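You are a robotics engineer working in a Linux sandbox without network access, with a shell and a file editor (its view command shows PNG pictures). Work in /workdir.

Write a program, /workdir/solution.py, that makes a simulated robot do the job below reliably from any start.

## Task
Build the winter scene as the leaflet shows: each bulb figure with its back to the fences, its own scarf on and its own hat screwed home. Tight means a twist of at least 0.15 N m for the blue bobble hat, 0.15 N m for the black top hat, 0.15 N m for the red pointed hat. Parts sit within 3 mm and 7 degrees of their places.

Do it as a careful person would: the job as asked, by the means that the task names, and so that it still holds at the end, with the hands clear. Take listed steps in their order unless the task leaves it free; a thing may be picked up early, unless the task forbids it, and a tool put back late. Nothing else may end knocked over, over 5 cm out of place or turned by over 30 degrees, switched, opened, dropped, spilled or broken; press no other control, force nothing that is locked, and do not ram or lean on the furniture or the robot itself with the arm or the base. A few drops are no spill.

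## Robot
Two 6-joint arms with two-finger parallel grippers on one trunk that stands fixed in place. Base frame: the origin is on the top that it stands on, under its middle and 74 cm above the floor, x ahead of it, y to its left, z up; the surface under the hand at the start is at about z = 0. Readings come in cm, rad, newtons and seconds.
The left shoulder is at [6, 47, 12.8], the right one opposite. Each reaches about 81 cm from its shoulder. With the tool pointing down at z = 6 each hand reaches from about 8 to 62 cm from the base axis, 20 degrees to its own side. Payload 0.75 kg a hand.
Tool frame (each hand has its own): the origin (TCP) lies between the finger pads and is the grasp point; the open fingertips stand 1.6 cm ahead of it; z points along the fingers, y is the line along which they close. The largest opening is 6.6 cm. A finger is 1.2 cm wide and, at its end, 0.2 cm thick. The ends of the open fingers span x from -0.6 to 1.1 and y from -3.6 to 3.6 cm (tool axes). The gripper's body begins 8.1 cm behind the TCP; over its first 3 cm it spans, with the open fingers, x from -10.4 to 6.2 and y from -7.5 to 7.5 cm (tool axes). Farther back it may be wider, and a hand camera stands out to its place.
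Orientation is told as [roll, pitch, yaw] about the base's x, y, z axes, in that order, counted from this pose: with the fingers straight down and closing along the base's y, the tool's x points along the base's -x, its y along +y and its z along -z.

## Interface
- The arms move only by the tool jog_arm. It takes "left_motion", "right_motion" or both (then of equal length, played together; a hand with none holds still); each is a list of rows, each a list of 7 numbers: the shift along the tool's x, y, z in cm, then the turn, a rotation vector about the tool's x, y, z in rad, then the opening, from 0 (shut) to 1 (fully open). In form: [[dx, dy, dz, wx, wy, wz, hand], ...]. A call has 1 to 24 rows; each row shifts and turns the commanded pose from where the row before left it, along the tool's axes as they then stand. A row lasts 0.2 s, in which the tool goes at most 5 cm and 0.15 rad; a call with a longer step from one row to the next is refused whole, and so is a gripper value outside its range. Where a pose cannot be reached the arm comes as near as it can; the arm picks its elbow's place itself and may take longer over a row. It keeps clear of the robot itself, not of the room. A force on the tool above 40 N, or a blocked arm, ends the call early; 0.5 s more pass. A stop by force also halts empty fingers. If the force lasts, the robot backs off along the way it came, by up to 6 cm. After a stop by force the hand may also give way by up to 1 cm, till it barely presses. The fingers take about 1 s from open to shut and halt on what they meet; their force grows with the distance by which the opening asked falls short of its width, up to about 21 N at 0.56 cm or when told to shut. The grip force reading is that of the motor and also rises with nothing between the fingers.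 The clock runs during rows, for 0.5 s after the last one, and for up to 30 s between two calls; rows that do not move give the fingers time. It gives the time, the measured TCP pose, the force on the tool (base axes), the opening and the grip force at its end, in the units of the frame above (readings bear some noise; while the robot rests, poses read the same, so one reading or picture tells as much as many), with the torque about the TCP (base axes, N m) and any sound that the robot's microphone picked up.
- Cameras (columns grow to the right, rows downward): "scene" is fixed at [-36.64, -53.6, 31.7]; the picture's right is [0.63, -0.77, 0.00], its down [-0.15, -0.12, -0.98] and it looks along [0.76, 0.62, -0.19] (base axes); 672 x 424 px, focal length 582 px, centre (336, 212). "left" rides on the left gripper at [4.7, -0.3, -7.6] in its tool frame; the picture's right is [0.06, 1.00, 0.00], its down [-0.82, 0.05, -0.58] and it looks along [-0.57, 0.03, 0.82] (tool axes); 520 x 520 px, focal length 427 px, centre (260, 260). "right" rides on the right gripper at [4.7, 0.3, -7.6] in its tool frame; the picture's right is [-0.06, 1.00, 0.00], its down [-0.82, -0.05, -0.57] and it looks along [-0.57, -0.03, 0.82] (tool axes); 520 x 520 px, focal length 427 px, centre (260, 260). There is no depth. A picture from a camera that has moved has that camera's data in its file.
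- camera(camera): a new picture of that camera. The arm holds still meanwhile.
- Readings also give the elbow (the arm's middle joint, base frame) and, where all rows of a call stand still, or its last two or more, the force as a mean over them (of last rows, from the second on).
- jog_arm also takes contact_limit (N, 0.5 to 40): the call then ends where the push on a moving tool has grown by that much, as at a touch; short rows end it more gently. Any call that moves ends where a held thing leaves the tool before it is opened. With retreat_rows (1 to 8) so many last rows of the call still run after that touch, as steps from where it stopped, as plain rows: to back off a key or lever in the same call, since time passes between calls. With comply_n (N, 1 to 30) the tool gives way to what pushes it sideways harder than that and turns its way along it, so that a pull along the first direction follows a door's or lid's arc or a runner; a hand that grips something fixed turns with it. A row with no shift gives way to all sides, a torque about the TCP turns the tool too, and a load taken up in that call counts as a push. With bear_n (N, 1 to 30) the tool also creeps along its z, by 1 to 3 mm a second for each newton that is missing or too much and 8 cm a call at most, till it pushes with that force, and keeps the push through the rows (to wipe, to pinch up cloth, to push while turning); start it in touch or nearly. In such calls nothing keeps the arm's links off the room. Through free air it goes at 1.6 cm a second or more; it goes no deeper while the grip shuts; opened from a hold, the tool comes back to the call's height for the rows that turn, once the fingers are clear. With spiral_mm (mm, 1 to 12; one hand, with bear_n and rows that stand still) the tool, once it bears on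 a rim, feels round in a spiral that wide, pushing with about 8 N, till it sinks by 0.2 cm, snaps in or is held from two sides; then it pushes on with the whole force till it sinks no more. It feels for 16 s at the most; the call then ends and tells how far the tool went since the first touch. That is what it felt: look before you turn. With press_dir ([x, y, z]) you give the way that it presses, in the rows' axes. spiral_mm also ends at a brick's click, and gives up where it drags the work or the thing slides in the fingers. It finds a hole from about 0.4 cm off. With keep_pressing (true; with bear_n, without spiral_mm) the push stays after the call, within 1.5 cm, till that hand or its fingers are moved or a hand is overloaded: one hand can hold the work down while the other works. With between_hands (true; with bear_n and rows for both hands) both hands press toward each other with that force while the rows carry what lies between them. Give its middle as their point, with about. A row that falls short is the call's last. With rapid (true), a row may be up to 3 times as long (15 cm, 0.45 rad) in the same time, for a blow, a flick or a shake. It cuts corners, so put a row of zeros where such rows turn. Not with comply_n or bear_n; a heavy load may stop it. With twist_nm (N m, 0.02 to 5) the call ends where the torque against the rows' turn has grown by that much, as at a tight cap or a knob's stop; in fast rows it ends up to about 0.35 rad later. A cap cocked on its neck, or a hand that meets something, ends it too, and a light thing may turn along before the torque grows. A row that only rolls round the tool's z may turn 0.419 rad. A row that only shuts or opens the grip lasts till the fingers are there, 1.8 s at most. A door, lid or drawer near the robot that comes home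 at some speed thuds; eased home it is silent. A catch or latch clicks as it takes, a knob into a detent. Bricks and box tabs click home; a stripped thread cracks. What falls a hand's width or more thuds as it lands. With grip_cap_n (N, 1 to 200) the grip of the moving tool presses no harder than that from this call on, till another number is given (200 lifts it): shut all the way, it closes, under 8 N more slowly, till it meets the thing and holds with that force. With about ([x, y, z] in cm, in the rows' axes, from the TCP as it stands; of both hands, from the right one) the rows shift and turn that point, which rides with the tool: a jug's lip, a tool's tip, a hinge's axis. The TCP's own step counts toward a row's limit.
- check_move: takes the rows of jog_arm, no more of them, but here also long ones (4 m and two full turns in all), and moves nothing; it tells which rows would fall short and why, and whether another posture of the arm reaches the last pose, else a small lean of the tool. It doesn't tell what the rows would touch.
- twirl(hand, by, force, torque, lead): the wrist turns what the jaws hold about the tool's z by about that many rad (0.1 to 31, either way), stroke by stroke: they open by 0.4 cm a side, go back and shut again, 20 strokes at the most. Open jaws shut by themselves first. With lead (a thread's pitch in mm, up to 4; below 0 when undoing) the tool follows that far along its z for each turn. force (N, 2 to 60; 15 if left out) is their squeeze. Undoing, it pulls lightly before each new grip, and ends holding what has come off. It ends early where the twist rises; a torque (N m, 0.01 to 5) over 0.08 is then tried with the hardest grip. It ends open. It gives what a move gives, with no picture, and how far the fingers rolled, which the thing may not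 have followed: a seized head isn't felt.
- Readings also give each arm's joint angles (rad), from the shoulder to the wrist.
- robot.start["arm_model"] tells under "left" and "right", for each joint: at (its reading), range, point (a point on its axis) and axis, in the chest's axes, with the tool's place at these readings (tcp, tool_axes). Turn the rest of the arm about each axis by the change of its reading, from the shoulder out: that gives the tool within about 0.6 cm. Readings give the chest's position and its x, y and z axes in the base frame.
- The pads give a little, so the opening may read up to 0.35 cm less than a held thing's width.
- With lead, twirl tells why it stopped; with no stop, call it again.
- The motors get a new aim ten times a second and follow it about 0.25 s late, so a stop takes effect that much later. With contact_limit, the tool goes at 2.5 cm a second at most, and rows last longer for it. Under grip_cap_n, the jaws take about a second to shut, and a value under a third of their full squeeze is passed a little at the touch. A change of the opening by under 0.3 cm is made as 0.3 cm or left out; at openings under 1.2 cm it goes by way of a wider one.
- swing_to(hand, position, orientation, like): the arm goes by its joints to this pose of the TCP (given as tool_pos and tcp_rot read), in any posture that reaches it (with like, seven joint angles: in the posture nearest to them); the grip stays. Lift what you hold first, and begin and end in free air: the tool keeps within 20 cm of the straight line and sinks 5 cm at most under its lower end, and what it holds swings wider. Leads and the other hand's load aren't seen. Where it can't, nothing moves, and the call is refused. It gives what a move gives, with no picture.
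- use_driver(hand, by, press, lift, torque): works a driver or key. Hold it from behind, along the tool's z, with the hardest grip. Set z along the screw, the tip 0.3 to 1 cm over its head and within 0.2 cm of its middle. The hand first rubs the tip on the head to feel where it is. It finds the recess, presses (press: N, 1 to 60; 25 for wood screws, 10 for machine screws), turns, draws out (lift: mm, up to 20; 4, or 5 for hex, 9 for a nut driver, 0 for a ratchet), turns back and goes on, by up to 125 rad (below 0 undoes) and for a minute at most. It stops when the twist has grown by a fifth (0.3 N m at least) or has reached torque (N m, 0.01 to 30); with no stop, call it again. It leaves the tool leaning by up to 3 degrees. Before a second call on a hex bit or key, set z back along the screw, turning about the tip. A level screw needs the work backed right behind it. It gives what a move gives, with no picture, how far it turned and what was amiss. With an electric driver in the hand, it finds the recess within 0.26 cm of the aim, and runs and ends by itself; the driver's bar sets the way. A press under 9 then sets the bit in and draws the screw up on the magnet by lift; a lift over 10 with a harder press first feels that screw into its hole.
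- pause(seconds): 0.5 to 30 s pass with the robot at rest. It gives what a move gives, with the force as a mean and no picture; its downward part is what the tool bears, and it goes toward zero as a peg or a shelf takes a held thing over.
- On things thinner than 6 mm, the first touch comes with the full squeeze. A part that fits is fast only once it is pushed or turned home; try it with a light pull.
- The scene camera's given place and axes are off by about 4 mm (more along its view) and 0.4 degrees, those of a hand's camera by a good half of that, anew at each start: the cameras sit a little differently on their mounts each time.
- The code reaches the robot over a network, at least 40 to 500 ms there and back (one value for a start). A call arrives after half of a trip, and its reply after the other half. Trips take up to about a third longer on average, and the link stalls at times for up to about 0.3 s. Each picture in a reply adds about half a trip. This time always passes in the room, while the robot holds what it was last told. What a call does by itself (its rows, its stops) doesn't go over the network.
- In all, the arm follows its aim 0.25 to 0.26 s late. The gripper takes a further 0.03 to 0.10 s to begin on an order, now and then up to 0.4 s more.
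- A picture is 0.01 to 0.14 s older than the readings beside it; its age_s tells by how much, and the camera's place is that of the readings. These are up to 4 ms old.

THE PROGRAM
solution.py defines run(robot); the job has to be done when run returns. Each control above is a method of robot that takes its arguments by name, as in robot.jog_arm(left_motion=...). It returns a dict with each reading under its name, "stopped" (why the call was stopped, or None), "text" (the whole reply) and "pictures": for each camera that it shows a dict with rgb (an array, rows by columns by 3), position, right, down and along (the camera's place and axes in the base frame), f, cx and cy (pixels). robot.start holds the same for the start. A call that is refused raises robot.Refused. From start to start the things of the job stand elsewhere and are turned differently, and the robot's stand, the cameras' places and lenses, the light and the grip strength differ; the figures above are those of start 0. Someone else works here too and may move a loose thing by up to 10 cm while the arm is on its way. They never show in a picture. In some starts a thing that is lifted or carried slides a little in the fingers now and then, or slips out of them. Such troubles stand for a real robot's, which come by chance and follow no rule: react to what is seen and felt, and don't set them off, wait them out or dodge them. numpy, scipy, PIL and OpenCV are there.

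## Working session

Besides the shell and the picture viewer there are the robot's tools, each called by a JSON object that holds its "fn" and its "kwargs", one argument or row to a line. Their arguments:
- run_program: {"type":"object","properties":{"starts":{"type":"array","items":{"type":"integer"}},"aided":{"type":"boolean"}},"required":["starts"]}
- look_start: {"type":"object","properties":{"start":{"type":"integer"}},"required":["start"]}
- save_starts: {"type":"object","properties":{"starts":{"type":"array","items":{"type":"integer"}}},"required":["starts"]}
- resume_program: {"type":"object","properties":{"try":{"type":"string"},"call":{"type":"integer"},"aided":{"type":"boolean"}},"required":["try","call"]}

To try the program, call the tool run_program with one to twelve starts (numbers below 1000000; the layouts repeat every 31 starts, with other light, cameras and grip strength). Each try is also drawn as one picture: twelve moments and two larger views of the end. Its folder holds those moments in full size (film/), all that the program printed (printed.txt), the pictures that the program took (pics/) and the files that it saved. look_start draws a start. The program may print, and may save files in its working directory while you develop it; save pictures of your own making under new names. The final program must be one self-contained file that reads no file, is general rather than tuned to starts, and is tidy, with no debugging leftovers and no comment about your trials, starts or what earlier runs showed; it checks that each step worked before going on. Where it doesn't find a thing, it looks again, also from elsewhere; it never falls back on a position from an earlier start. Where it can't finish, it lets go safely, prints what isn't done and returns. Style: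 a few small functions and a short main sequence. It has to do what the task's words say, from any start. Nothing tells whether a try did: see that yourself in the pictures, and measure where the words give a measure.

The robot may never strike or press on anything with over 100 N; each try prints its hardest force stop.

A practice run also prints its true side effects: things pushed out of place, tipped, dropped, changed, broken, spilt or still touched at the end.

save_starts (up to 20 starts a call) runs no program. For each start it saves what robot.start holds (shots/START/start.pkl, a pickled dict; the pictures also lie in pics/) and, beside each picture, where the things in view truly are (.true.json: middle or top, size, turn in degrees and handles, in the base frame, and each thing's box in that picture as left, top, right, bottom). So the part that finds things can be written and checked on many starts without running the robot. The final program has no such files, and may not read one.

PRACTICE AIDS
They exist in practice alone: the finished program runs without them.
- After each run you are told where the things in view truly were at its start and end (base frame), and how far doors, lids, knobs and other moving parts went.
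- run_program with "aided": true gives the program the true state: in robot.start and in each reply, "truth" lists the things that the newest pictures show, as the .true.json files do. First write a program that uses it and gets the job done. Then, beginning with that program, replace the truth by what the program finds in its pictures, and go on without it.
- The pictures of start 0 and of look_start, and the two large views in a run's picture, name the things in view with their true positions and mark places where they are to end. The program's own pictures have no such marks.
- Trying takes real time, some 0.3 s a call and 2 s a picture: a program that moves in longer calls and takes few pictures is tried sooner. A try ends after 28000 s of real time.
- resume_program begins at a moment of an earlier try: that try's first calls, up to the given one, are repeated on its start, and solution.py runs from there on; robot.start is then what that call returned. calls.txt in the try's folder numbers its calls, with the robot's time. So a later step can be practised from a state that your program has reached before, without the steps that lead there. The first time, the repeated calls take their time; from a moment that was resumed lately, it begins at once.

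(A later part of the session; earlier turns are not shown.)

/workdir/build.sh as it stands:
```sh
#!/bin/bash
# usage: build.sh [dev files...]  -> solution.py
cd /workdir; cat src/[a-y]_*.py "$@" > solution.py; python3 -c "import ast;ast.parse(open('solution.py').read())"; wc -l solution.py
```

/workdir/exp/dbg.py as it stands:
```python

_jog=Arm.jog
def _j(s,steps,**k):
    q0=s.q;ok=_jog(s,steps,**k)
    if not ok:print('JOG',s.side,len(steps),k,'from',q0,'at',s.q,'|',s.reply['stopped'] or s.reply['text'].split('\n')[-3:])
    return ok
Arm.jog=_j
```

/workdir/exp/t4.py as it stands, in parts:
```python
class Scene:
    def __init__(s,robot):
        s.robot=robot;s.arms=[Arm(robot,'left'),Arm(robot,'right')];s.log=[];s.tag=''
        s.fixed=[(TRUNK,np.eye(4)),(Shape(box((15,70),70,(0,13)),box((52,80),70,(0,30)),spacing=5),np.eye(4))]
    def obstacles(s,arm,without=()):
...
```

{"fn": "run_program", "kwargs": {
  "starts": [6],
  "aided": true
}}

```text
start 6: the program crashed; ended at 91 s after 39 calls; force stops 0; side effects: none; picture: runs/016_start6/film.png
truly, at the start (base frame, cm): pale blue plaque middle [33.9, -2.6, 0.9], turned 18.0 degrees; penguin bulb middle [44.5, 28.4, 6.6], turned -95.0 degrees; yellow scarf ring middle [31.0, -40.3, 2.0], turned 90.0 degrees; snowman bulb middle [43.9, 20.9, 6.6], turned -5.0 degrees; red scarf ring middle [31.0, -24.7, 2.0], turned 90.0 degrees; elf bulb middle [45.2, 35.9, 6.6], turned -95.0 degrees; purple scarf ring middle [31.0, -32.5, 2.0], turned 90.0 degrees; wooden fir tree middle [37.6, 27.2, 5.7], turned 71.0 degrees; craft stick fence middle [29.1, 35.8, 4.0], turned -95.0 degrees; wooden fir tree middle [34.9, 21.2, 5.7], turned 85.0 degrees; blue bobble hat middle [38.3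, -27.6, 3.1], turned 36.0 degrees; black top hat middle [50.8, -39.5, 2.3], turned -14.0 degrees; red pointed hat middle [50.0, -29.3, 2.0], turned 150.0 degrees; hat board middle [37.0, -32.5, 0.8], turned -90.0 degrees; winter scene leaflet middle [63.0, -2.5, 13.3], turned -90.0 degrees; figure board middle [37.6, 29.0, 1.2], turned -95.0 degrees
truly, at the end (base frame, cm): pale blue plaque middle [33.9, -2.6, 0.9], turned 18.0 degrees; penguin bulb middle [44.5, 28.4, 6.6], turned -95.0 degrees; yellow scarf ring middle [31.0, -40.3, 2.0], turned 90.0 degrees; snowman bulb middle [43.9, 20.9, 6.6], turned -5.0 degrees; red scarf ring middle [31.0, -24.7, 2.0], turned 90.0 degrees; elf bulb middle [45.2, 35.9, 6.6], turned -95.0 degrees; purple scarf ring middle [31.0, -32.5, 2.0], turned 90.0 degrees; wooden fir tree middle [37.6, 27.2, 5.7], turned 71.0 degrees; craft stick fence middle [29.1, 35.8, 4.0], turned -95.0 degrees; wooden fir tree middle [34.9, 21.2, 5.7], turned 85.0 degrees; craft stick fence middle [28.1, 23.8, 4.0], turned -95.0 degrees; blue bobble hat middle [38.3, -27.6, 3.1], turned 36.0 degrees; black top hat middle [50.8, -39.5, 2.3], turned -14.0 degrees; red pointed hat middle [50.0, -29.3, 2.0], turned 150.0 degrees; red tea towel middle [39.1, 53.6, 1.7], its own corners [[39.8, 44.3, 0.8], [22.1, 50.2, 0.9], [58.7, 54.6, 0.1], [38.8, 44.5, 0.1]], 37% lying open; yellow t-shirt middle [43.2, -56.9, 3.1], its own corners (two of the hem, then the upper outer ends) [[44.3, -60.1, 0.9], [45.0, -57.5, 0.1], [51.8, -51.1, 0.1], [33.2, -59.6, 0.2]], the middle of its top edge [41.5, -52.5, 0.2], 21% lying open
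Traceback (most recent call last):
  File "solution.py", line 854, in run
    sc.tag='leaflet';look(sc,a,[58,5,8],(46,),35*DEG,[],[1])
                     ~~~~^^^^^^^^^^^^^^^^^^^^^^^^^^^^^^^^^^^
  File "solution.py", line 811, in look
    if travel(scene, arm, q):
       ~~~~~~^^^^^^^^^^^^^^^
  File "solution.py", line 769, in travel
    raise Trouble(f"the {arm.side} arm was stopped on its way")
<run_path>.Trouble: the left arm was stopped on its way
```

```bash
cd /workdir && tail -n3 runs/016_start6/out.txt
```

```text
26 46 [25.02 33.81 33.57] 5.4
26 46 [34.04 64.69 27.05] 5.5
JOG left 17 {} from [-0.47  0.02  1.67  0.13  1.89 -2.01] at [-0.47  0.02  1.65  0.14  1.88 -1.96] | stopped in row 3 (left hand): the arm was blocked (hand on something outside); the commanded pose is now the measured one
```

```bash
cd /workdir && sed -i 's/box((52,80),70,(0,30)),spacing=5)/box((52,80),70,(0,30)),box((-30,90),(66,70),(0,70)),spacing=5)/' exp/t4.py && ./build.sh exp/dbg.py exp/t4.py; df -h /workdir | tail -1
```

```text
859 solution.py
/dev/vda        252G  2.0G   80G   3% /
```

{"fn": "run_program", "kwargs": {
  "starts": [1,2,3,4,5,6,7,8,12,14,15,16],
  "aided": true
}}

```text
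start 1: the program ran to its end; ended at 182 s after 80 calls; force stops 0; side effects: none; picture: runs/017_start1/film.png
truly, at the start (base frame, cm): pale blue plaque middle [24.3, 2.2, 0.9], turned 169.0 degrees; penguin bulb middle [45.2, 33.8, 6.6], turned -91.0 degrees; yellow scarf ring middle [31.5, -35.9, 2.0], turned 90.0 degrees; snowman bulb middle [45.1, 26.3, 6.6], turned -1.0 degrees; red scarf ring middle [31.6, -20.3, 2.0], turned 90.0 degrees; elf bulb middle [50.8, 44.2, 6.6], turned 68.0 degrees; purple scarf ring middle [31.6, -28.1, 2.0], turned 90.0 degrees; wooden fir tree middle [38.2, 34.9, 5.7], turned -143.0 degrees; craft stick fence middle [29.4, 40.1, 4.0], turned -91.0 degrees; wooden fir tree middle [36.0, 26.0, 5.7], turned 89.0 degrees; craft stick fence middle [29.1, 28.1, 4.0], turned -91.0 degrees; blue bobble hat middle [45.9, -27.9, 3.1], turned 4.0 degrees; black top hat middle [46.5, -36.0, 2.5], turned 86.0 degrees; red pointed hat middle [46.5, -14.9, 1.7], turned -51.0 degrees; hat board middle [37.6, -28.1, 0.8], turned -90.0 degrees; figure board middle [38.2, 33.9, 1.2], turned -91.0 degrees
truly, at the end (base frame, cm): pale blue plaque middle [24.3, 2.2, 0.9], turned 169.0 degrees; penguin bulb middle [45.2, 33.8, 6.6], turned -91.0 degrees; yellow scarf ring middle [31.5, -35.9, 2.0], turned 90.0 degrees; snowman bulb middle [45.1, 26.3, 6.6], turned -1.0 degrees; red scarf ring middle [31.6, -20.3, 2.0], turned 90.0 degrees; elf bulb middle [50.8, 44.2, 6.6], turned 68.0 degrees; purple scarf ring middle [31.6, -28.1, 2.0], turned 90.0 degrees; wooden fir tree middle [38.2, 34.9, 5.7], turned -143.0 degrees; craft stick fence middle [29.4, 40.1, 4.0], turned -91.0 degrees; wooden fir tree middle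 [36.0, 26.0, 5.7], turned 89.0 degrees; craft stick fence middle [29.1, 28.1, 4.0], turned -91.0 degrees; blue bobble hat middle [45.9, -27.9, 3.1], turned 4.0 degrees; black top hat middle [46.5, -36.0, 2.5], turned 86.0 degrees; red pointed hat middle [46.5, -14.9, 1.7], turned -51.0 degrees; yellow t-shirt middle [43.2, -51.9, 3.1], its own corners (two of the hem, then the upper outer ends) [[44.3, -55.1, 0.9], [45.0, -52.5, 0.1], [51.8, -46.1, 0.1], [33.2, -54.6, 0.2]], the middle of its top edge [41.5, -47.5, 0.2], 21% lying open; figure board middle [38.2, 33.9, 1.2], turned -91.0 degrees

start 2: the program ran to its end; ended at 185 s after 81 calls; force stops 0; side effects: none; picture: runs/017_start2/film.png
truly, at the start (base frame, cm): pale blue plaque middle [23.7, -2.2, 0.9], turned 13.0 degrees; penguin bulb middle [43.9, 27.5, 6.6], turned -93.0 degrees; yellow scarf ring middle [32.5, -41.5, 2.0], turned 92.0 degrees; snowman bulb middle [43.6, 20.0, 6.6], turned -3.0 degrees; red scarf ring middle [31.9, -25.9, 2.0], turned 92.0 degrees; elf bulb middle [44.2, 35.0, 6.6], turned -93.0 degrees; purple scarf ring middle [32.2, -33.7, 2.0], turned 92.0 degrees; wooden fir tree middle [35.3, 35.9, 5.7], turned 87.0 degrees; craft stick fence middle [28.2, 34.2, 4.0], turned -93.0 degrees; wooden fir tree middle [33.2, 29.5, 5.7], turned -165.0 degrees; craft stick fence middle [27.6, 22.2, 4.0], turned -93.0 degrees; blue bobble hat middle [52.6, -29.2, 2.8], turned -68.0 degrees; black top hat middle [44.8, -20.2, 2.3], turned 82.0 degrees; red pointed hat middle [38.8, -29.0, 2.2], turned -102.0 degrees; figure board middle [36.9, 27.8, 1.2], turned -93.0 degrees; hat board middle [38.2, -33.5, 0.8], turned -88.0 degrees
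truly, at the end (base frame, cm): pale blue plaque middle [23.7, -2.2, 0.9], turned 13.0 degrees; penguin bulb middle [43.9, 27.5, 6.6], turned -93.0 degrees; yellow scarf ring middle [32.5, -41.5, 2.0], turned 92.0 degrees; snowman bulb middle [43.6, 20.0, 6.6], turned -3.0 degrees; red scarf ring middle [31.9, -25.9, 2.0], turned 92.0 degrees; elf bulb middle [44.2, 35.0, 6.6], turned -93.0 degrees; purple scarf ring middle [32.2, -33.7, 2.0], turned 92.0 degrees; wooden fir tree middle [35.3, 35.9, 5.7], turned 87.0 degrees; craft stick fence middle [28.2, 34.2, 4.0], turned -93.0 degrees; wooden fir tree middle [33.2, 29.5, 5.7], turned -165.0 degrees; craft stick fence middle [27.6, 22.2, 4.0], turned -93.0 degrees; blue bobble hat middle [52.6, -29.2, 2.8], turned -68.0 degrees; black top hat middle [44.8, -20.2, 2.3], turned 82.0 degrees; red pointed hat middle [38.8, -29.0, 2.2], turned -102.0 degrees; red tea towel middle [39.1, 53.6, 1.7], its own corners [[39.8, 44.3, 0.8], [22.1, 50.2, 0.9], [58.7, 54.6, 0.1], [38.8, 44.5, 0.1]], 37% lying open; yellow t-shirt middle [43.2, -56.9, 3.1], its own corners (two of the hem, then the upper outer ends) [[44.3, -60.1, 0.9], [45.0, -57.5, 0.1], [51.8, -51.1, 0.1], [33.2, -59.6, 0.2]], the middle of its top edge [41.5, -52.5, 0.2], 21% lying open

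start 3: the program ran to its end; ended at 185 s after 79 calls; force stops 0; side effects: none; picture: runs/017_start3/film.png
truly, at the start (base frame, cm): pale blue plaque middle [24.1, 12.6, 0.9], turned -7.0 degrees; penguin bulb middle [44.7, 37.3, 6.6], turned -92.0 degrees; yellow scarf ring middle [31.0, -30.3, 2.0], turned 90.0 degrees; snowman bulb middle [44.4, 29.8, 6.6], turned -2.0 degrees; red scarf ring middle [31.0, -14.7, 2.0], turned 90.0 degrees; elf bulb middle [45.0, 44.8, 6.6], turned -92.0 degrees; purple scarf ring middle [31.0, -22.5, 2.0], turned 90.0 degrees; wooden fir tree middle [36.0, 45.7, 5.7], turned 88.0 degrees; craft stick fence middle [29.0, 44.0, 4.0], turned -92.0 degrees; wooden fir tree middle [32.9, 27.2, 5.7], turned -120.0 degrees; craft stick fence middle [28.4, 32.0, 4.0], turned -92.0 degrees; blue bobble hat middle [49.7, -29.8, 3.1], turned 16.0 degrees; black top hat middle [40.1, -29.9, 2.5], turned 3.0 degrees; red pointed hat middle [48.3, -14.0, 2.2], turned 66.0 degrees; hat board middle [37.0, -22.5, 0.8], turned -90.0 degrees; figure board middle [37.7, 37.6, 1.2], turned -92.0 degrees
truly, at the end (base frame, cm): pale blue plaque middle [24.1, 12.6, 0.9], turned -7.0 degrees; penguin bulb middle [44.7, 37.3, 6.6], turned -92.0 degrees; snowman bulb middle [44.4, 29.8, 6.6], turned -2.0 degrees; red scarf ring middle [31.0, -14.7, 2.0], turned 90.0 degrees; elf bulb middle [45.0, 44.8, 6.6], turned -92.0 degrees; purple scarf ring middle [31.0, -22.5, 2.0], turned 90.0 degrees; wooden fir tree middle [36.0, 45.7, 5.7], turned 88.0 degrees; craft stick fence middle [29.0, 44.0, 4.0], turned -92.0 degrees; wooden fir tree middle [32.9, 27.2, 5.7], turned -120.0 degrees; craft stick fence middle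 [28.4, 32.0, 4.0], turned -92.0 degrees; blue bobble hat middle [49.7, -29.8, 3.1], turned 16.0 degrees; black top hat middle [40.1, -29.9, 2.5], turned 3.0 degrees; red pointed hat middle [48.3, -14.0, 2.2], turned 66.0 degrees; yellow t-shirt middle [43.2, -46.9, 3.1], its own corners (two of the hem, then the upper outer ends) [[44.3, -50.1, 0.9], [45.0, -47.5, 0.1], [51.8, -41.1, 0.1], [33.2, -49.6, 0.2]], the middle of its top edge [41.5, -42.5, 0.2], 21% lying open; figure board middle [37.7, 37.6, 1.2], turned -92.0 degrees; red tea towel middle [39.1, 63.6, 1.7], its own corners [[39.8, 54.3, 0.8], [22.1, 60.2, 0.9], [58.7, 64.6, 0.1], [38.8, 54.5, 0.1]], 37% lying open

start 4: the program ran to its end; ended at 170 s after 80 calls; force stops 0; side effects: none; picture: runs/017_start4/film.png
truly, at the start (base frame, cm): pale blue plaque middle [33.1, 5.4, 0.9], turned -156.0 degrees; penguin bulb middle [43.8, 34.0, 6.6], turned -89.0 degrees; yellow scarf ring middle [31.8, -36.4, 2.0], turned 90.0 degrees; snowman bulb middle [44.0, 26.5, 6.6], turned 1.0 degrees; red scarf ring middle [31.9, -20.8, 2.0], turned 90.0 degrees; elf bulb middle [59.9, 45.0, 2.6], turned -88.0 degrees; purple scarf ring middle [31.8, -28.6, 2.0], turned 90.0 degrees; wooden fir tree middle [36.4, 38.6, 5.7], turned 85.0 degrees; wooden fir tree middle [36.7, 30.5, 5.7], turned 24.0 degrees; craft stick fence middle [28.0, 27.7, 4.0], turned -89.0 degrees; blue bobble hat middle [44.8, -30.5, 3.1], turned -92.0 degrees; black top hat middle [40.5, -38.5, 2.5], turned 56.0 degrees; red pointed hat middle [42.4, -18.6, 2.2], turned 21.0 degrees; hat board middle [37.8, -28.6, 0.8], turned -90.0 degrees; figure board middle [36.8, 33.8, 1.2], turned -89.0 degrees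; winter scene leaflet middle [62.6, 0.1, 13.3], turned -90.0 degrees
truly, at the end (base frame, cm): pale blue plaque middle [33.1, 5.4, 0.9], turned -156.0 degrees; penguin bulb middle [43.8, 34.0, 6.6], turned -89.0 degrees; yellow scarf ring middle [31.8, -36.4, 2.0], turned 90.0 degrees; snowman bulb middle [44.0, 26.5, 6.6], turned 1.0 degrees; red scarf ring middle [31.9, -20.8, 2.0], turned 90.0 degrees; elf bulb middle [59.9, 45.0, 2.6], turned -88.0 degrees; purple scarf ring middle [31.8, -28.6, 2.0], turned 90.0 degrees; wooden fir tree middle [36.4, 38.6, 5.7], turned 85.0 degrees; craft stick fence middle [27.7, 39.7, 4.0], turned -89.0 degrees; wooden fir tree middle [36.7, 30.5, 5.7], turned 24.0 degrees; craft stick fence middle [28.0, 27.7, 4.0], turned -89.0 degrees; blue bobble hat middle [44.8, -30.5, 3.1], turned -92.0 degrees; black top hat middle [40.5, -38.5, 2.5], turned 56.0 degrees; red pointed hat middle [42.4, -18.6, 2.2], turned 21.0 degrees; yellow t-shirt middle [43.2, -51.9, 3.1], its own corners (two of the hem, then the upper outer ends) [[44.3, -55.1, 0.9], [45.0, -52.5, 0.1], [51.8, -46.1, 0.1], [33.2, -54.6, 0.2]], the middle of its top edge [41.5, -47.5, 0.2], 21% lying open; figure board middle [36.8, 33.8, 1.2], turned -89.0 degrees

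start 5: the program ran to its end; ended at 176 s after 81 calls; force stops 0; side effects: none; picture: runs/017_start5/film.png
truly, at the start (base frame, cm): pale blue plaque middle [31.0, 2.9, 0.9], turned -172.0 degrees; penguin bulb middle [44.0, 32.5, 6.6], turned -90.0 degrees; yellow scarf ring middle [31.0, -35.3, 2.0], turned 90.0 degrees; snowman bulb middle [48.3, 24.4, 6.6], turned -165.0 degrees; red scarf ring middle [31.0, -19.7, 2.0], turned 90.0 degrees; elf bulb middle [44.0, 40.0, 6.6], turned -90.0 degrees; purple scarf ring middle [31.0, -27.5, 2.0], turned 90.0 degrees; wooden fir tree middle [35.0, 40.5, 5.7], turned 90.0 degrees; craft stick fence middle [28.0, 38.5, 4.0], turned -90.0 degrees; wooden fir tree middle [40.2, 22.0, 5.7], turned -105.0 degrees; craft stick fence middle [28.0, 26.5, 4.0], turned -90.0 degrees; blue bobble hat middle [50.5, -16.4, 2.8], turned -88.0 degrees; black top hat middle [49.8, -31.4, 2.5], turned -116.0 degrees; red pointed hat middle [41.1, -21.1, 2.2], turned 112.0 degrees; figure board middle [37.0, 32.5, 1.2], turned -90.0 degrees; hat board middle [37.0, -27.5, 0.8], turned -90.0 degrees
truly, at the end (base frame, cm): pale blue plaque middle [31.0, 2.9, 0.9], turned -172.0 degrees; yellow scarf ring middle [31.0, -35.3, 2.0], turned 90.0 degrees; snowman bulb middle [48.3, 24.4, 6.6], turned -165.0 degrees; red scarf ring middle [31.0, -19.7, 2.0], turned 90.0 degrees; purple scarf ring middle [31.0, -27.5, 2.0], turned 90.0 degrees; wooden fir tree middle [35.0, 40.5, 5.7], turned 90.0 degrees; craft stick fence middle [28.0, 38.5, 4.0], turned -90.0 degrees; wooden fir tree middle [40.2, 22.0, 5.7], turned -105.0 degrees; craft stick fence middle [28.0, 26.5, 4.0], turned -90.0 degrees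; blue bobble hat middle [50.5, -16.4, 2.8], turned -88.0 degrees; black top hat middle [49.8, -31.4, 2.5], turned -116.0 degrees; red pointed hat middle [41.1, -21.1, 2.2], turned 112.0 degrees; yellow t-shirt middle [43.2, -51.9, 3.1], its own corners (two of the hem, then the upper outer ends) [[44.3, -55.1, 0.9], [45.0, -52.5, 0.1], [51.8, -46.1, 0.1], [33.2, -54.6, 0.2]], the middle of its top edge [41.5, -47.5, 0.2], 21% lying open; figure board middle [37.0, 32.5, 1.2], turned -90.0 degrees; red tea towel middle [39.2, 58.5, 1.7], its own corners [[39.8, 49.3, 0.8], [22.1, 55.2, 0.9], [58.8, 59.6, 0.1], [38.8, 49.5, 0.1]], 37% lying open; hat board middle [37.0, -27.5, 0.8], turned -90.0 degrees

start 6: the program ran to its end; ended at 185 s after 80 calls; force stops 0; side effects: none; picture: runs/017_start6/film.png
truly, at the start (base frame, cm): pale blue plaque middle [33.9, -2.6, 0.9], turned 18.0 degrees; penguin bulb middle [44.5, 28.4, 6.6], turned -95.0 degrees; yellow scarf ring middle [31.0, -40.3, 2.0], turned 90.0 degrees; snowman bulb middle [43.9, 20.9, 6.6], turned -5.0 degrees; red scarf ring middle [31.0, -24.7, 2.0], turned 90.0 degrees; elf bulb middle [45.2, 35.9, 6.6], turned -95.0 degrees; purple scarf ring middle [31.0, -32.5, 2.0], turned 90.0 degrees; wooden fir tree middle [37.6, 27.2, 5.7], turned 71.0 degrees; craft stick fence middle [29.1, 35.8, 4.0], turned -95.0 degrees; wooden fir tree middle [34.9, 21.2, 5.7], turned 85.0 degrees; blue bobble hat middle [38.3, -27.6, 3.1], turned 36.0 degrees; black top hat middle [50.8, -39.5, 2.3], turned -14.0 degrees; red pointed hat middle [50.0, -29.3, 2.0], turned 150.0 degrees; hat board middle [37.0, -32.5, 0.8], turned -90.0 degrees; winter scene leaflet middle [63.0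, -2.5, 13.3], turned -90.0 degrees; figure board middle [37.6, 29.0, 1.2], turned -95.0 degrees
truly, at the end (base frame, cm): pale blue plaque middle [33.9, -2.6, 0.9], turned 18.0 degrees; penguin bulb middle [44.5, 28.4, 6.6], turned -95.0 degrees; yellow scarf ring middle [31.0, -40.3, 2.0], turned 90.0 degrees; snowman bulb middle [43.9, 20.9, 6.6], turned -5.0 degrees; red scarf ring middle [31.0, -24.7, 2.0], turned 90.0 degrees; elf bulb middle [45.2, 35.9, 6.6], turned -95.0 degrees; purple scarf ring middle [31.0, -32.5, 2.0], turned 90.0 degrees; wooden fir tree middle [37.6, 27.2, 5.7], turned 71.0 degrees; craft stick fence middle [29.1, 35.8, 4.0], turned -95.0 degrees; wooden fir tree middle [34.9, 21.2, 5.7], turned 85.0 degrees; craft stick fence middle [28.1, 23.8, 4.0], turned -95.0 degrees; blue bobble hat middle [38.3, -27.6, 3.1], turned 36.0 degrees; black top hat middle [50.8, -39.5, 2.3], turned -14.0 degrees; red pointed hat middle [50.0, -29.3, 2.0], turned 150.0 degrees; red tea towel middle [39.1, 53.6, 1.7], its own corners [[39.8, 44.3, 0.8], [22.1, 50.2, 0.9], [58.7, 54.6, 0.1], [38.8, 44.5, 0.1]], 37% lying open; yellow t-shirt middle [43.2, -56.9, 3.1], its own corners (two of the hem, then the upper outer ends) [[44.3, -60.1, 0.9], [45.0, -57.5, 0.1], [51.8, -51.1, 0.1], [33.2, -59.6, 0.2]], the middle of its top edge [41.5, -52.5, 0.2], 21% lying open

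start 7: the program ran to its end; ended at 189 s after 82 calls; force stops 0; side effects: none; picture: runs/017_start7/film.png
truly, at the start (base frame, cm): pale blue plaque middle [37.6, 7.6, 0.9], turned -94.0 degrees; penguin bulb middle [44.0, 38.3, 6.6], turned -86.0 degrees; snowman bulb middle [44.6, 30.8, 6.6], turned 4.0 degrees; red scarf ring middle [31.0, -14.7, 2.0], turned 90.0 degrees; elf bulb middle [43.5, 45.8, 6.6], turned -86.0 degrees; purple scarf ring middle [31.0, -22.5, 2.0], turned 90.0 degrees; wooden fir tree middle [34.5, 45.6, 5.7], turned 94.0 degrees; craft stick fence middle [27.6, 43.0, 4.0], turned -86.0 degrees; wooden fir tree middle [37.3, 30.9, 5.7], turned 71.0 degrees; craft stick fence middle [28.6, 31.1, 4.0], turned -86.0 degrees; blue bobble hat middle [51.1, -22.5, 2.9], turned 78.0 degrees; black top hat middle [47.2, -31.1, 2.5], turned 137.0 degrees; red pointed hat middle [44.1, -14.6, 2.2], turned -24.0 degrees; hat board middle [37.0, -22.5, 0.8], turned -90.0 degrees; figure board middle [37.1, 37.7, 1.2], turned -86.0 degrees; winter scene leaflet middle [63.0, 7.5, 13.3], turned -90.0 degrees
truly, at the end (base frame, cm): pale blue plaque middle [37.6, 7.6, 0.9], turned -94.0 degrees; penguin bulb middle [44.0, 38.3, 6.6], turned -86.0 degrees; yellow scarf ring middle [31.0, -30.3, 2.0], turned 90.0 degrees; snowman bulb middle [44.6, 30.8, 6.6], turned 4.0 degrees; red scarf ring middle [31.0, -14.7, 2.0], turned 90.0 degrees; elf bulb middle [43.5, 45.8, 6.6], turned -86.0 degrees; purple scarf ring middle [31.0, -22.5, 2.0], turned 90.0 degrees; wooden fir tree middle [34.5, 45.6, 5.7], turned 94.0 degrees; craft stick fence middle [27.6, 43.0, 4.0], turned -86.0 degrees; wooden fir tree middle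 [37.3, 30.9, 5.7], turned 71.0 degrees; craft stick fence middle [28.6, 31.1, 4.0], turned -86.0 degrees; blue bobble hat middle [51.1, -22.5, 2.9], turned 78.0 degrees; black top hat middle [47.2, -31.1, 2.5], turned 137.0 degrees; red pointed hat middle [44.1, -14.6, 2.2], turned -24.0 degrees; yellow t-shirt middle [43.2, -46.9, 3.1], its own corners (two of the hem, then the upper outer ends) [[44.3, -50.1, 0.9], [45.0, -47.5, 0.1], [51.8, -41.1, 0.1], [33.2, -49.6, 0.2]], the middle of its top edge [41.5, -42.5, 0.2], 21% lying open; figure board middle [37.1, 37.7, 1.2], turned -86.0 degrees

start 8: the program ran to its end; ended at 181 s after 82 calls; force stops 0; side effects: none; picture: runs/017_start8/film.png
truly, at the start (base frame, cm): pale blue plaque middle [28.6, 4.7, 0.9], turned 20.0 degrees; penguin bulb middle [39.1, 37.8, 6.6], turned -86.0 degrees; yellow scarf ring middle [26.9, -31.3, 2.0], turned 94.0 degrees; snowman bulb middle [39.6, 30.3, 6.6], turned 4.0 degrees; red scarf ring middle [25.8, -15.7, 2.0], turned 94.0 degrees; elf bulb middle [38.5, 45.3, 6.6], turned -86.0 degrees; purple scarf ring middle [26.3, -23.5, 2.0], turned 94.0 degrees; wooden fir tree middle [27.2, 45.3, 4.8], turned -151.0 degrees; wooden fir tree middle [30.7, 29.1, 5.7], turned 94.0 degrees; blue bobble hat middle [34.6, -21.5, 3.1], turned 40.0 degrees; black top hat middle [42.2, -29.4, 2.5], turned 88.0 degrees; red pointed hat middle [34.0, -33.2, 2.2], turned 172.0 degrees; hat board middle [32.3, -23.0, 0.8], turned -86.0 degrees; winter scene leaflet middle [57.6, 9.0, 13.3], turned -89.0 degrees; figure board middle [32.1, 37.3, 1.2], turned -86.0 degrees; yellow t-shirt middle [38.2, -46.9, 3.1], its own corners (two of the hem, then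 the upper outer ends) [[39.3, -50.1, 0.9], [40.0, -47.5, 0.1], [46.8, -41.1, 0.1], [28.2, -49.6, 0.2]], the middle of its top edge [36.5, -42.5, 0.2], 21% lying open
truly, at the end (base frame, cm): pale blue plaque middle [28.6, 4.7, 0.9], turned 20.0 degrees; penguin bulb middle [39.1, 37.8, 6.6], turned -86.0 degrees; yellow scarf ring middle [26.9, -31.3, 2.0], turned 94.0 degrees; snowman bulb middle [39.6, 30.3, 6.6], turned 4.0 degrees; red scarf ring middle [25.8, -15.7, 2.0], turned 94.0 degrees; elf bulb middle [38.5, 45.3, 6.6], turned -86.0 degrees; purple scarf ring middle [26.3, -23.5, 2.0], turned 94.0 degrees; wooden fir tree middle [27.2, 45.3, 4.8], turned -151.0 degrees; craft stick fence middle [22.5, 42.6, 4.0], turned -86.0 degrees; wooden fir tree middle [30.7, 29.1, 5.7], turned 94.0 degrees; craft stick fence middle [23.5, 30.6, 4.0], turned -86.0 degrees; blue bobble hat middle [34.6, -21.5, 3.1], turned 40.0 degrees; black top hat middle [42.2, -29.4, 2.5], turned 88.0 degrees; red pointed hat middle [34.0, -33.2, 2.2], turned 172.0 degrees; yellow t-shirt middle [38.2, -46.9, 3.1], its own corners (two of the hem, then the upper outer ends) [[39.3, -50.1, 0.9], [40.0, -47.5, 0.1], [46.8, -41.1, 0.1], [28.2, -49.6, 0.2]], the middle of its top edge [36.5, -42.5, 0.2], 21% lying open; figure board middle [32.1, 37.3, 1.2], turned -86.0 degrees

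start 12: the program ran to its end; ended at 173 s after 79 calls; force stops 0; side effects: none; picture: runs/017_start12/film.png
truly, at the start (base frame, cm): pale blue plaque middle [34.6, 8.1, 0.9], turned -164.0 degrees; penguin bulb middle [44.0, 37.5, 6.6], turned -90.0 degrees; yellow scarf ring middle [31.0, -30.3, 2.0], turned 90.0 degrees; snowman bulb middle [44.0, 30.0, 6.6], turned 0.0 degrees; red scarf ring middle [31.0, -14.7, 2.0], turned 90.0 degrees; elf bulb middle [44.0, 45.0, 6.6], turned -90.0 degrees; purple scarf ring middle [31.0, -22.5, 2.0], turned 90.0 degrees; wooden fir tree middle [36.6, 33.2, 5.7], turned 118.0 degrees; craft stick fence middle [28.0, 43.5, 4.0], turned -90.0 degrees; wooden fir tree middle [28.2, 17.3, 1.8], turned -93.0 degrees; craft stick fence middle [28.0, 31.5, 4.0], turned -90.0 degrees; blue bobble hat middle [51.4, -29.4, 2.8], turned -7.0 degrees; black top hat middle [41.3, -22.7, 2.5], turned 138.0 degrees; red pointed hat middle [48.4, -15.2, 2.2], turned 14.0 degrees; hat board middle [37.0, -22.5, 0.8], turned -90.0 degrees; figure board middle [37.0, 37.5, 1.2], turned -90.0 degrees
truly, at the end (base frame, cm): pale blue plaque middle [34.6, 8.1, 0.9], turned -164.0 degrees; penguin bulb middle [44.0, 37.5, 6.6], turned -90.0 degrees; snowman bulb middle [44.0, 30.0, 6.6], turned 0.0 degrees; red scarf ring middle [31.0, -14.7, 2.0], turned 90.0 degrees; elf bulb middle [44.0, 45.0, 6.6], turned -90.0 degrees; purple scarf ring middle [31.0, -22.5, 2.0], turned 90.0 degrees; wooden fir tree middle [36.6, 33.2, 5.7], turned 118.0 degrees; craft stick fence middle [28.0, 43.5, 4.0], turned -90.0 degrees; wooden fir tree middle [28.2, 17.3, 1.8], turned -93.0 degrees; craft stick fence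 middle [28.0, 31.5, 4.0], turned -90.0 degrees; blue bobble hat middle [51.4, -29.4, 2.8], turned -7.0 degrees; black top hat middle [41.3, -22.7, 2.5], turned 138.0 degrees; red pointed hat middle [48.4, -15.2, 2.2], turned 14.0 degrees; yellow t-shirt middle [43.2, -46.9, 3.1], its own corners (two of the hem, then the upper outer ends) [[44.3, -50.1, 0.9], [45.0, -47.5, 0.1], [51.8, -41.1, 0.1], [33.2, -49.6, 0.2]], the middle of its top edge [41.5, -42.5, 0.2], 21% lying open; figure board middle [37.0, 37.5, 1.2], turned -90.0 degrees; red tea towel middle [39.1, 63.6, 1.7], its own corners [[39.8, 54.3, 0.8], [22.1, 60.2, 0.9], [58.7, 64.6, 0.1], [38.8, 54.5, 0.1]], 37% lying open

start 14: the program ran to its end; ended at 201 s after 81 calls; force stops 0; side effects: none; picture: runs/017_start14/film.png
truly, at the start (base frame, cm): pale blue plaque middle [25.5, 17.2, 0.9], turned -179.0 degrees; penguin bulb middle [56.8, 47.9, 2.6], turned 72.0 degrees; yellow scarf ring middle [26.0, -25.3, 2.0], turned 90.0 degrees; snowman bulb middle [38.5, 34.9, 6.6], turned 0.0 degrees; red scarf ring middle [26.0, -9.7, 2.0], turned 90.0 degrees; elf bulb middle [57.0, 53.6, 2.6], turned 86.0 degrees; purple scarf ring middle [26.0, -17.5, 2.0], turned 90.0 degrees; wooden fir tree middle [35.6, 49.3, 5.7], turned 86.0 degrees; craft stick fence middle [22.6, 48.5, 4.0], turned -90.0 degrees; wooden fir tree middle [29.5, 34.5, 5.7], turned 90.0 degrees; craft stick fence middle [22.5, 36.5, 4.0], turned -90.0 degrees; blue bobble hat middle [42.9, -11.3, 3.1], turned 164.0 degrees; black top hat middle [45.9, -26.0, 2.3], turned 117.0 degrees; red pointed hat middle [33.9, -9.4, 2.2], turned -160.0 degrees; hat board middle [32.0, -17.5, 0.8], turned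 -90.0 degrees; winter scene leaflet middle [58.0, 12.5, 13.3], turned -90.0 degrees
truly, at the end (base frame, cm): pale blue plaque middle [25.5, 17.2, 0.9], turned -179.0 degrees; penguin bulb middle [56.8, 47.9, 2.6], turned 72.0 degrees; yellow scarf ring middle [26.0, -25.3, 2.0], turned 90.0 degrees; snowman bulb middle [38.5, 34.9, 6.6], turned 0.0 degrees; red scarf ring middle [26.0, -9.7, 2.0], turned 90.0 degrees; elf bulb middle [57.0, 53.6, 2.6], turned 86.0 degrees; purple scarf ring middle [26.0, -17.5, 2.0], turned 90.0 degrees; wooden fir tree middle [35.6, 49.3, 5.7], turned 86.0 degrees; craft stick fence middle [22.6, 48.5, 4.0], turned -90.0 degrees; wooden fir tree middle [29.5, 34.5, 5.7], turned 90.0 degrees; craft stick fence middle [22.5, 36.5, 4.0], turned -90.0 degrees; blue bobble hat middle [42.9, -11.3, 3.1], turned 164.0 degrees; black top hat middle [45.9, -26.0, 2.3], turned 117.0 degrees; red pointed hat middle [33.9, -9.4, 2.2], turned -160.0 degrees; yellow t-shirt middle [38.2, -41.9, 3.1], its own corners (two of the hem, then the upper outer ends) [[39.3, -45.1, 0.9], [40.0, -42.5, 0.1], [46.8, -36.1, 0.1], [28.2, -44.6, 0.2]], the middle of its top edge [36.5, -37.5, 0.2], 21% lying open; figure board middle [31.6, 42.5, 1.2], turned -90.0 degrees

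start 15: the program ran to its end; ended at 201 s after 79 calls; force stops 0; side effects: none; picture: runs/017_start15/film.png
truly, at the start (base frame, cm): pale blue plaque middle [33.9, 8.9, 0.9], turned -7.0 degrees; penguin bulb middle [44.0, 37.5, 6.6], turned -90.0 degrees; yellow scarf ring middle [31.5, -30.2, 2.0], turned 92.0 degrees; snowman bulb middle [44.0, 30.0, 6.6], turned 0.0 degrees; red scarf ring middle [31.1, -14.6, 2.0], turned 92.0 degrees; elf bulb middle [44.0, 45.0, 6.6], turned -90.0 degrees; purple scarf ring middle [31.3, -22.4, 2.0], turned 92.0 degrees; wooden fir tree middle [50.8, 49.2, 4.9], turned -178.0 degrees; wooden fir tree middle [33.0, 28.7, 5.7], turned -113.0 degrees; craft stick fence middle [28.0, 31.5, 4.0], turned -90.0 degrees; blue bobble hat middle [22.7, -13.1, 2.8], turned 83.0 degrees; black top hat middle [43.1, -33.0, 2.5], turned 149.0 degrees; red pointed hat middle [37.2, -17.2, 2.2], turned -123.0 degrees; hat board middle [37.3, -22.2, 0.8], turned -88.0 degrees; figure board middle [37.0, 37.5, 1.2], turned -90.0 degrees; winter scene leaflet middle [63.1, 10.1, 13.3], turned -91.0 degrees
truly, at the end (base frame, cm): pale blue plaque middle [33.9, 8.9, 0.9], turned -7.0 degrees; penguin bulb middle [44.0, 37.5, 6.6], turned -90.0 degrees; yellow scarf ring middle [31.5, -30.2, 2.0], turned 92.0 degrees; snowman bulb middle [44.0, 30.0, 6.6], turned 0.0 degrees; red scarf ring middle [31.1, -14.6, 2.0], turned 92.0 degrees; elf bulb middle [44.0, 45.0, 6.6], turned -90.0 degrees; purple scarf ring middle [31.3, -22.4, 2.0], turned 92.0 degrees; wooden fir tree middle [50.8, 49.2, 4.9], turned -178.0 degrees; craft stick fence middle [28.0, 43.5, 4.0], turned -90.0 degrees; wooden fir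 tree middle [33.0, 28.7, 5.7], turned -113.0 degrees; craft stick fence middle [28.0, 31.5, 4.0], turned -90.0 degrees; blue bobble hat middle [22.7, -13.1, 2.8], turned 83.0 degrees; black top hat middle [43.1, -33.0, 2.5], turned 149.0 degrees; red pointed hat middle [37.2, -17.2, 2.2], turned -123.0 degrees; yellow t-shirt middle [43.2, -46.9, 3.1], its own corners (two of the hem, then the upper outer ends) [[44.3, -50.1, 0.9], [45.0, -47.5, 0.1], [51.8, -41.1, 0.1], [33.2, -49.6, 0.2]], the middle of its top edge [41.5, -42.5, 0.2], 21% lying open; figure board middle [37.0, 37.5, 1.2], turned -90.0 degrees

start 16: the program ran to its end; ended at 175 s after 79 calls; force stops 0; side effects: none; picture: runs/017_start16/film.png
truly, at the start (base frame, cm): pale blue plaque middle [29.6, -3.6, 0.9], turned -147.0 degrees; penguin bulb middle [44.3, 28.5, 6.6], turned -91.0 degrees; yellow scarf ring middle [31.4, -40.0, 2.0], turned 91.0 degrees; snowman bulb middle [44.2, 21.0, 6.6], turned -1.0 degrees; red scarf ring middle [31.2, -24.4, 2.0], turned 91.0 degrees; elf bulb middle [44.5, 36.0, 6.6], turned -91.0 degrees; purple scarf ring middle [31.3, -32.2, 2.0], turned 91.0 degrees; wooden fir tree middle [37.3, 34.9, 5.7], turned 106.0 degrees; craft stick fence middle [28.5, 34.9, 4.0], turned -91.0 degrees; wooden fir tree middle [36.9, 26.0, 5.7], turned -151.0 degrees; craft stick fence middle [28.2, 22.9, 4.0], turned -91.0 degrees; blue bobble hat middle [48.7, -31.5, 3.1], turned 156.0 degrees; black top hat middle [41.6, -36.4, 2.5], turned -163.0 degrees; red pointed hat middle [39.3, -26.4, 2.2], turned 19.0 degrees; figure board middle [37.3, 28.7, 1.2], turned -91.0 degrees; hat board middle [37.3, -32.2, 0.8], turned -89.0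 degrees
truly, at the end (base frame, cm): pale blue plaque middle [29.6, -3.6, 0.9], turned -147.0 degrees; penguin bulb middle [44.3, 28.5, 6.6], turned -91.0 degrees; yellow scarf ring middle [31.4, -40.0, 2.0], turned 91.0 degrees; snowman bulb middle [44.2, 21.0, 6.6], turned -1.0 degrees; red scarf ring middle [31.2, -24.4, 2.0], turned 91.0 degrees; elf bulb middle [44.5, 36.0, 6.6], turned -91.0 degrees; purple scarf ring middle [31.3, -32.2, 2.0], turned 91.0 degrees; wooden fir tree middle [37.3, 34.9, 5.7], turned 106.0 degrees; craft stick fence middle [28.5, 34.9, 4.0], turned -91.0 degrees; wooden fir tree middle [36.9, 26.0, 5.7], turned -151.0 degrees; craft stick fence middle [28.2, 22.9, 4.0], turned -91.0 degrees; blue bobble hat middle [48.7, -31.5, 3.1], turned 156.0 degrees; black top hat middle [41.6, -36.4, 2.5], turned -163.0 degrees; red pointed hat middle [39.3, -26.4, 2.2], turned 19.0 degrees; red tea towel middle [39.1, 53.6, 1.7], its own corners [[39.8, 44.3, 0.8], [22.1, 50.2, 0.9], [58.7, 54.6, 0.1], [38.8, 44.5, 0.1]], 37% lying open; yellow t-shirt middle [43.2, -56.9, 3.1], its own corners (two of the hem, then the upper outer ends) [[44.3, -60.1, 0.9], [45.0, -57.5, 0.1], [51.8, -51.1, 0.1], [33.2, -59.6, 0.2]], the middle of its top edge [41.5, -52.5, 0.2], 21% lying open
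```

```bash
cd /workdir; tail -qn1 runs/017_start*/out.txt; grep JOG runs/017_start*/out.txt
```

```text
cal 16 [0.67 0.14] -0.5827248358314137 [2.04 3.41 1.4  1.57 1.57 0.65 1.16 1.71 1.63 2.04 1.84 1.89 1.37 2.09 1.58 1.62]
cal 16 [-0.28  0.13] -0.5709518723911344 [1.36 1.29 2.88 2.22 1.2  1.43 1.85 1.42 2.04 0.49 1.82 0.76 0.98 0.96 0.77 0.58]
cal 16 [-0.09  0.27] 0.07121792335539112 [1.04 0.96 1.37 1.55 1.33 1.26 1.27 1.98 0.9  0.5  1.26 0.98 0.53 1.07 0.47 0.53]
cal 16 [-0.35  0.25] 0.3971405077573138 [1.65 1.26 1.01 1.52 1.39 0.99 1.37 2.07 1.15 1.04 0.97 0.63 1.42 0.67 0.83 0.5 ]
cal 16 [0.71 0.17] -0.6310925999915185 [2.17 2.24 2.14 1.96 4.68 2.64 2.13 1.27 2.67 3.94 2.52 3.59 3.37 4.81 3.12 3.79]
cal 16 [-0.44 -0.19] -0.3992527747285237 [1.15 0.95 1.13 0.77 1.09 2.15 0.89 0.68 1.28 0.92 0.8  0.79 0.78 1.27 1.14 0.94]
cal 16 [-0.17  0.02] -0.5023231248337083 [0.93 1.59 4.38 1.66 2.45 4.63 3.38 2.41 0.85 0.71 0.92 0.86 1.11 0.56 0.93 1.05]
cal 16 [-0.59  0.05] -0.4224727287452481 [2.45 1.77 2.7  1.34 1.55 3.13 3.23 2.49 1.45 0.99 1.11 0.87 1.54 0.59 1.12 1.56]
cal 16 [ 0.02 -0.02] 0.7539472951743562 [1.64 1.82 2.06 1.06 2.72 1.86 2.01 0.78 1.29 1.28 1.16 0.81 0.35 1.34 1.58 0.85]
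cal 16 [ 0.02 -0.04] -1.165637123078369 [2.06 1.31 1.15 1.06 1.59 1.26 0.78 1.39 1.18 1.07 2.43 2.65 0.99 1.06 1.62 2.15]
cal 16 [-0.07  0.13] 0.25268838739089006 [1.54 1.68 0.95 1.06 0.92 1.25 0.97 0.69 1.14 1.88 1.5  1.33 1.91 1.42 2.   1.75]
cal 16 [0.4  0.24] 0.4349312570226971 [1.44 1.21 0.88 1.1  0.88 1.29 1.15 1.6  1.86 1.62 1.42 0.84 1.19 1.6  0.83 0.97]
```

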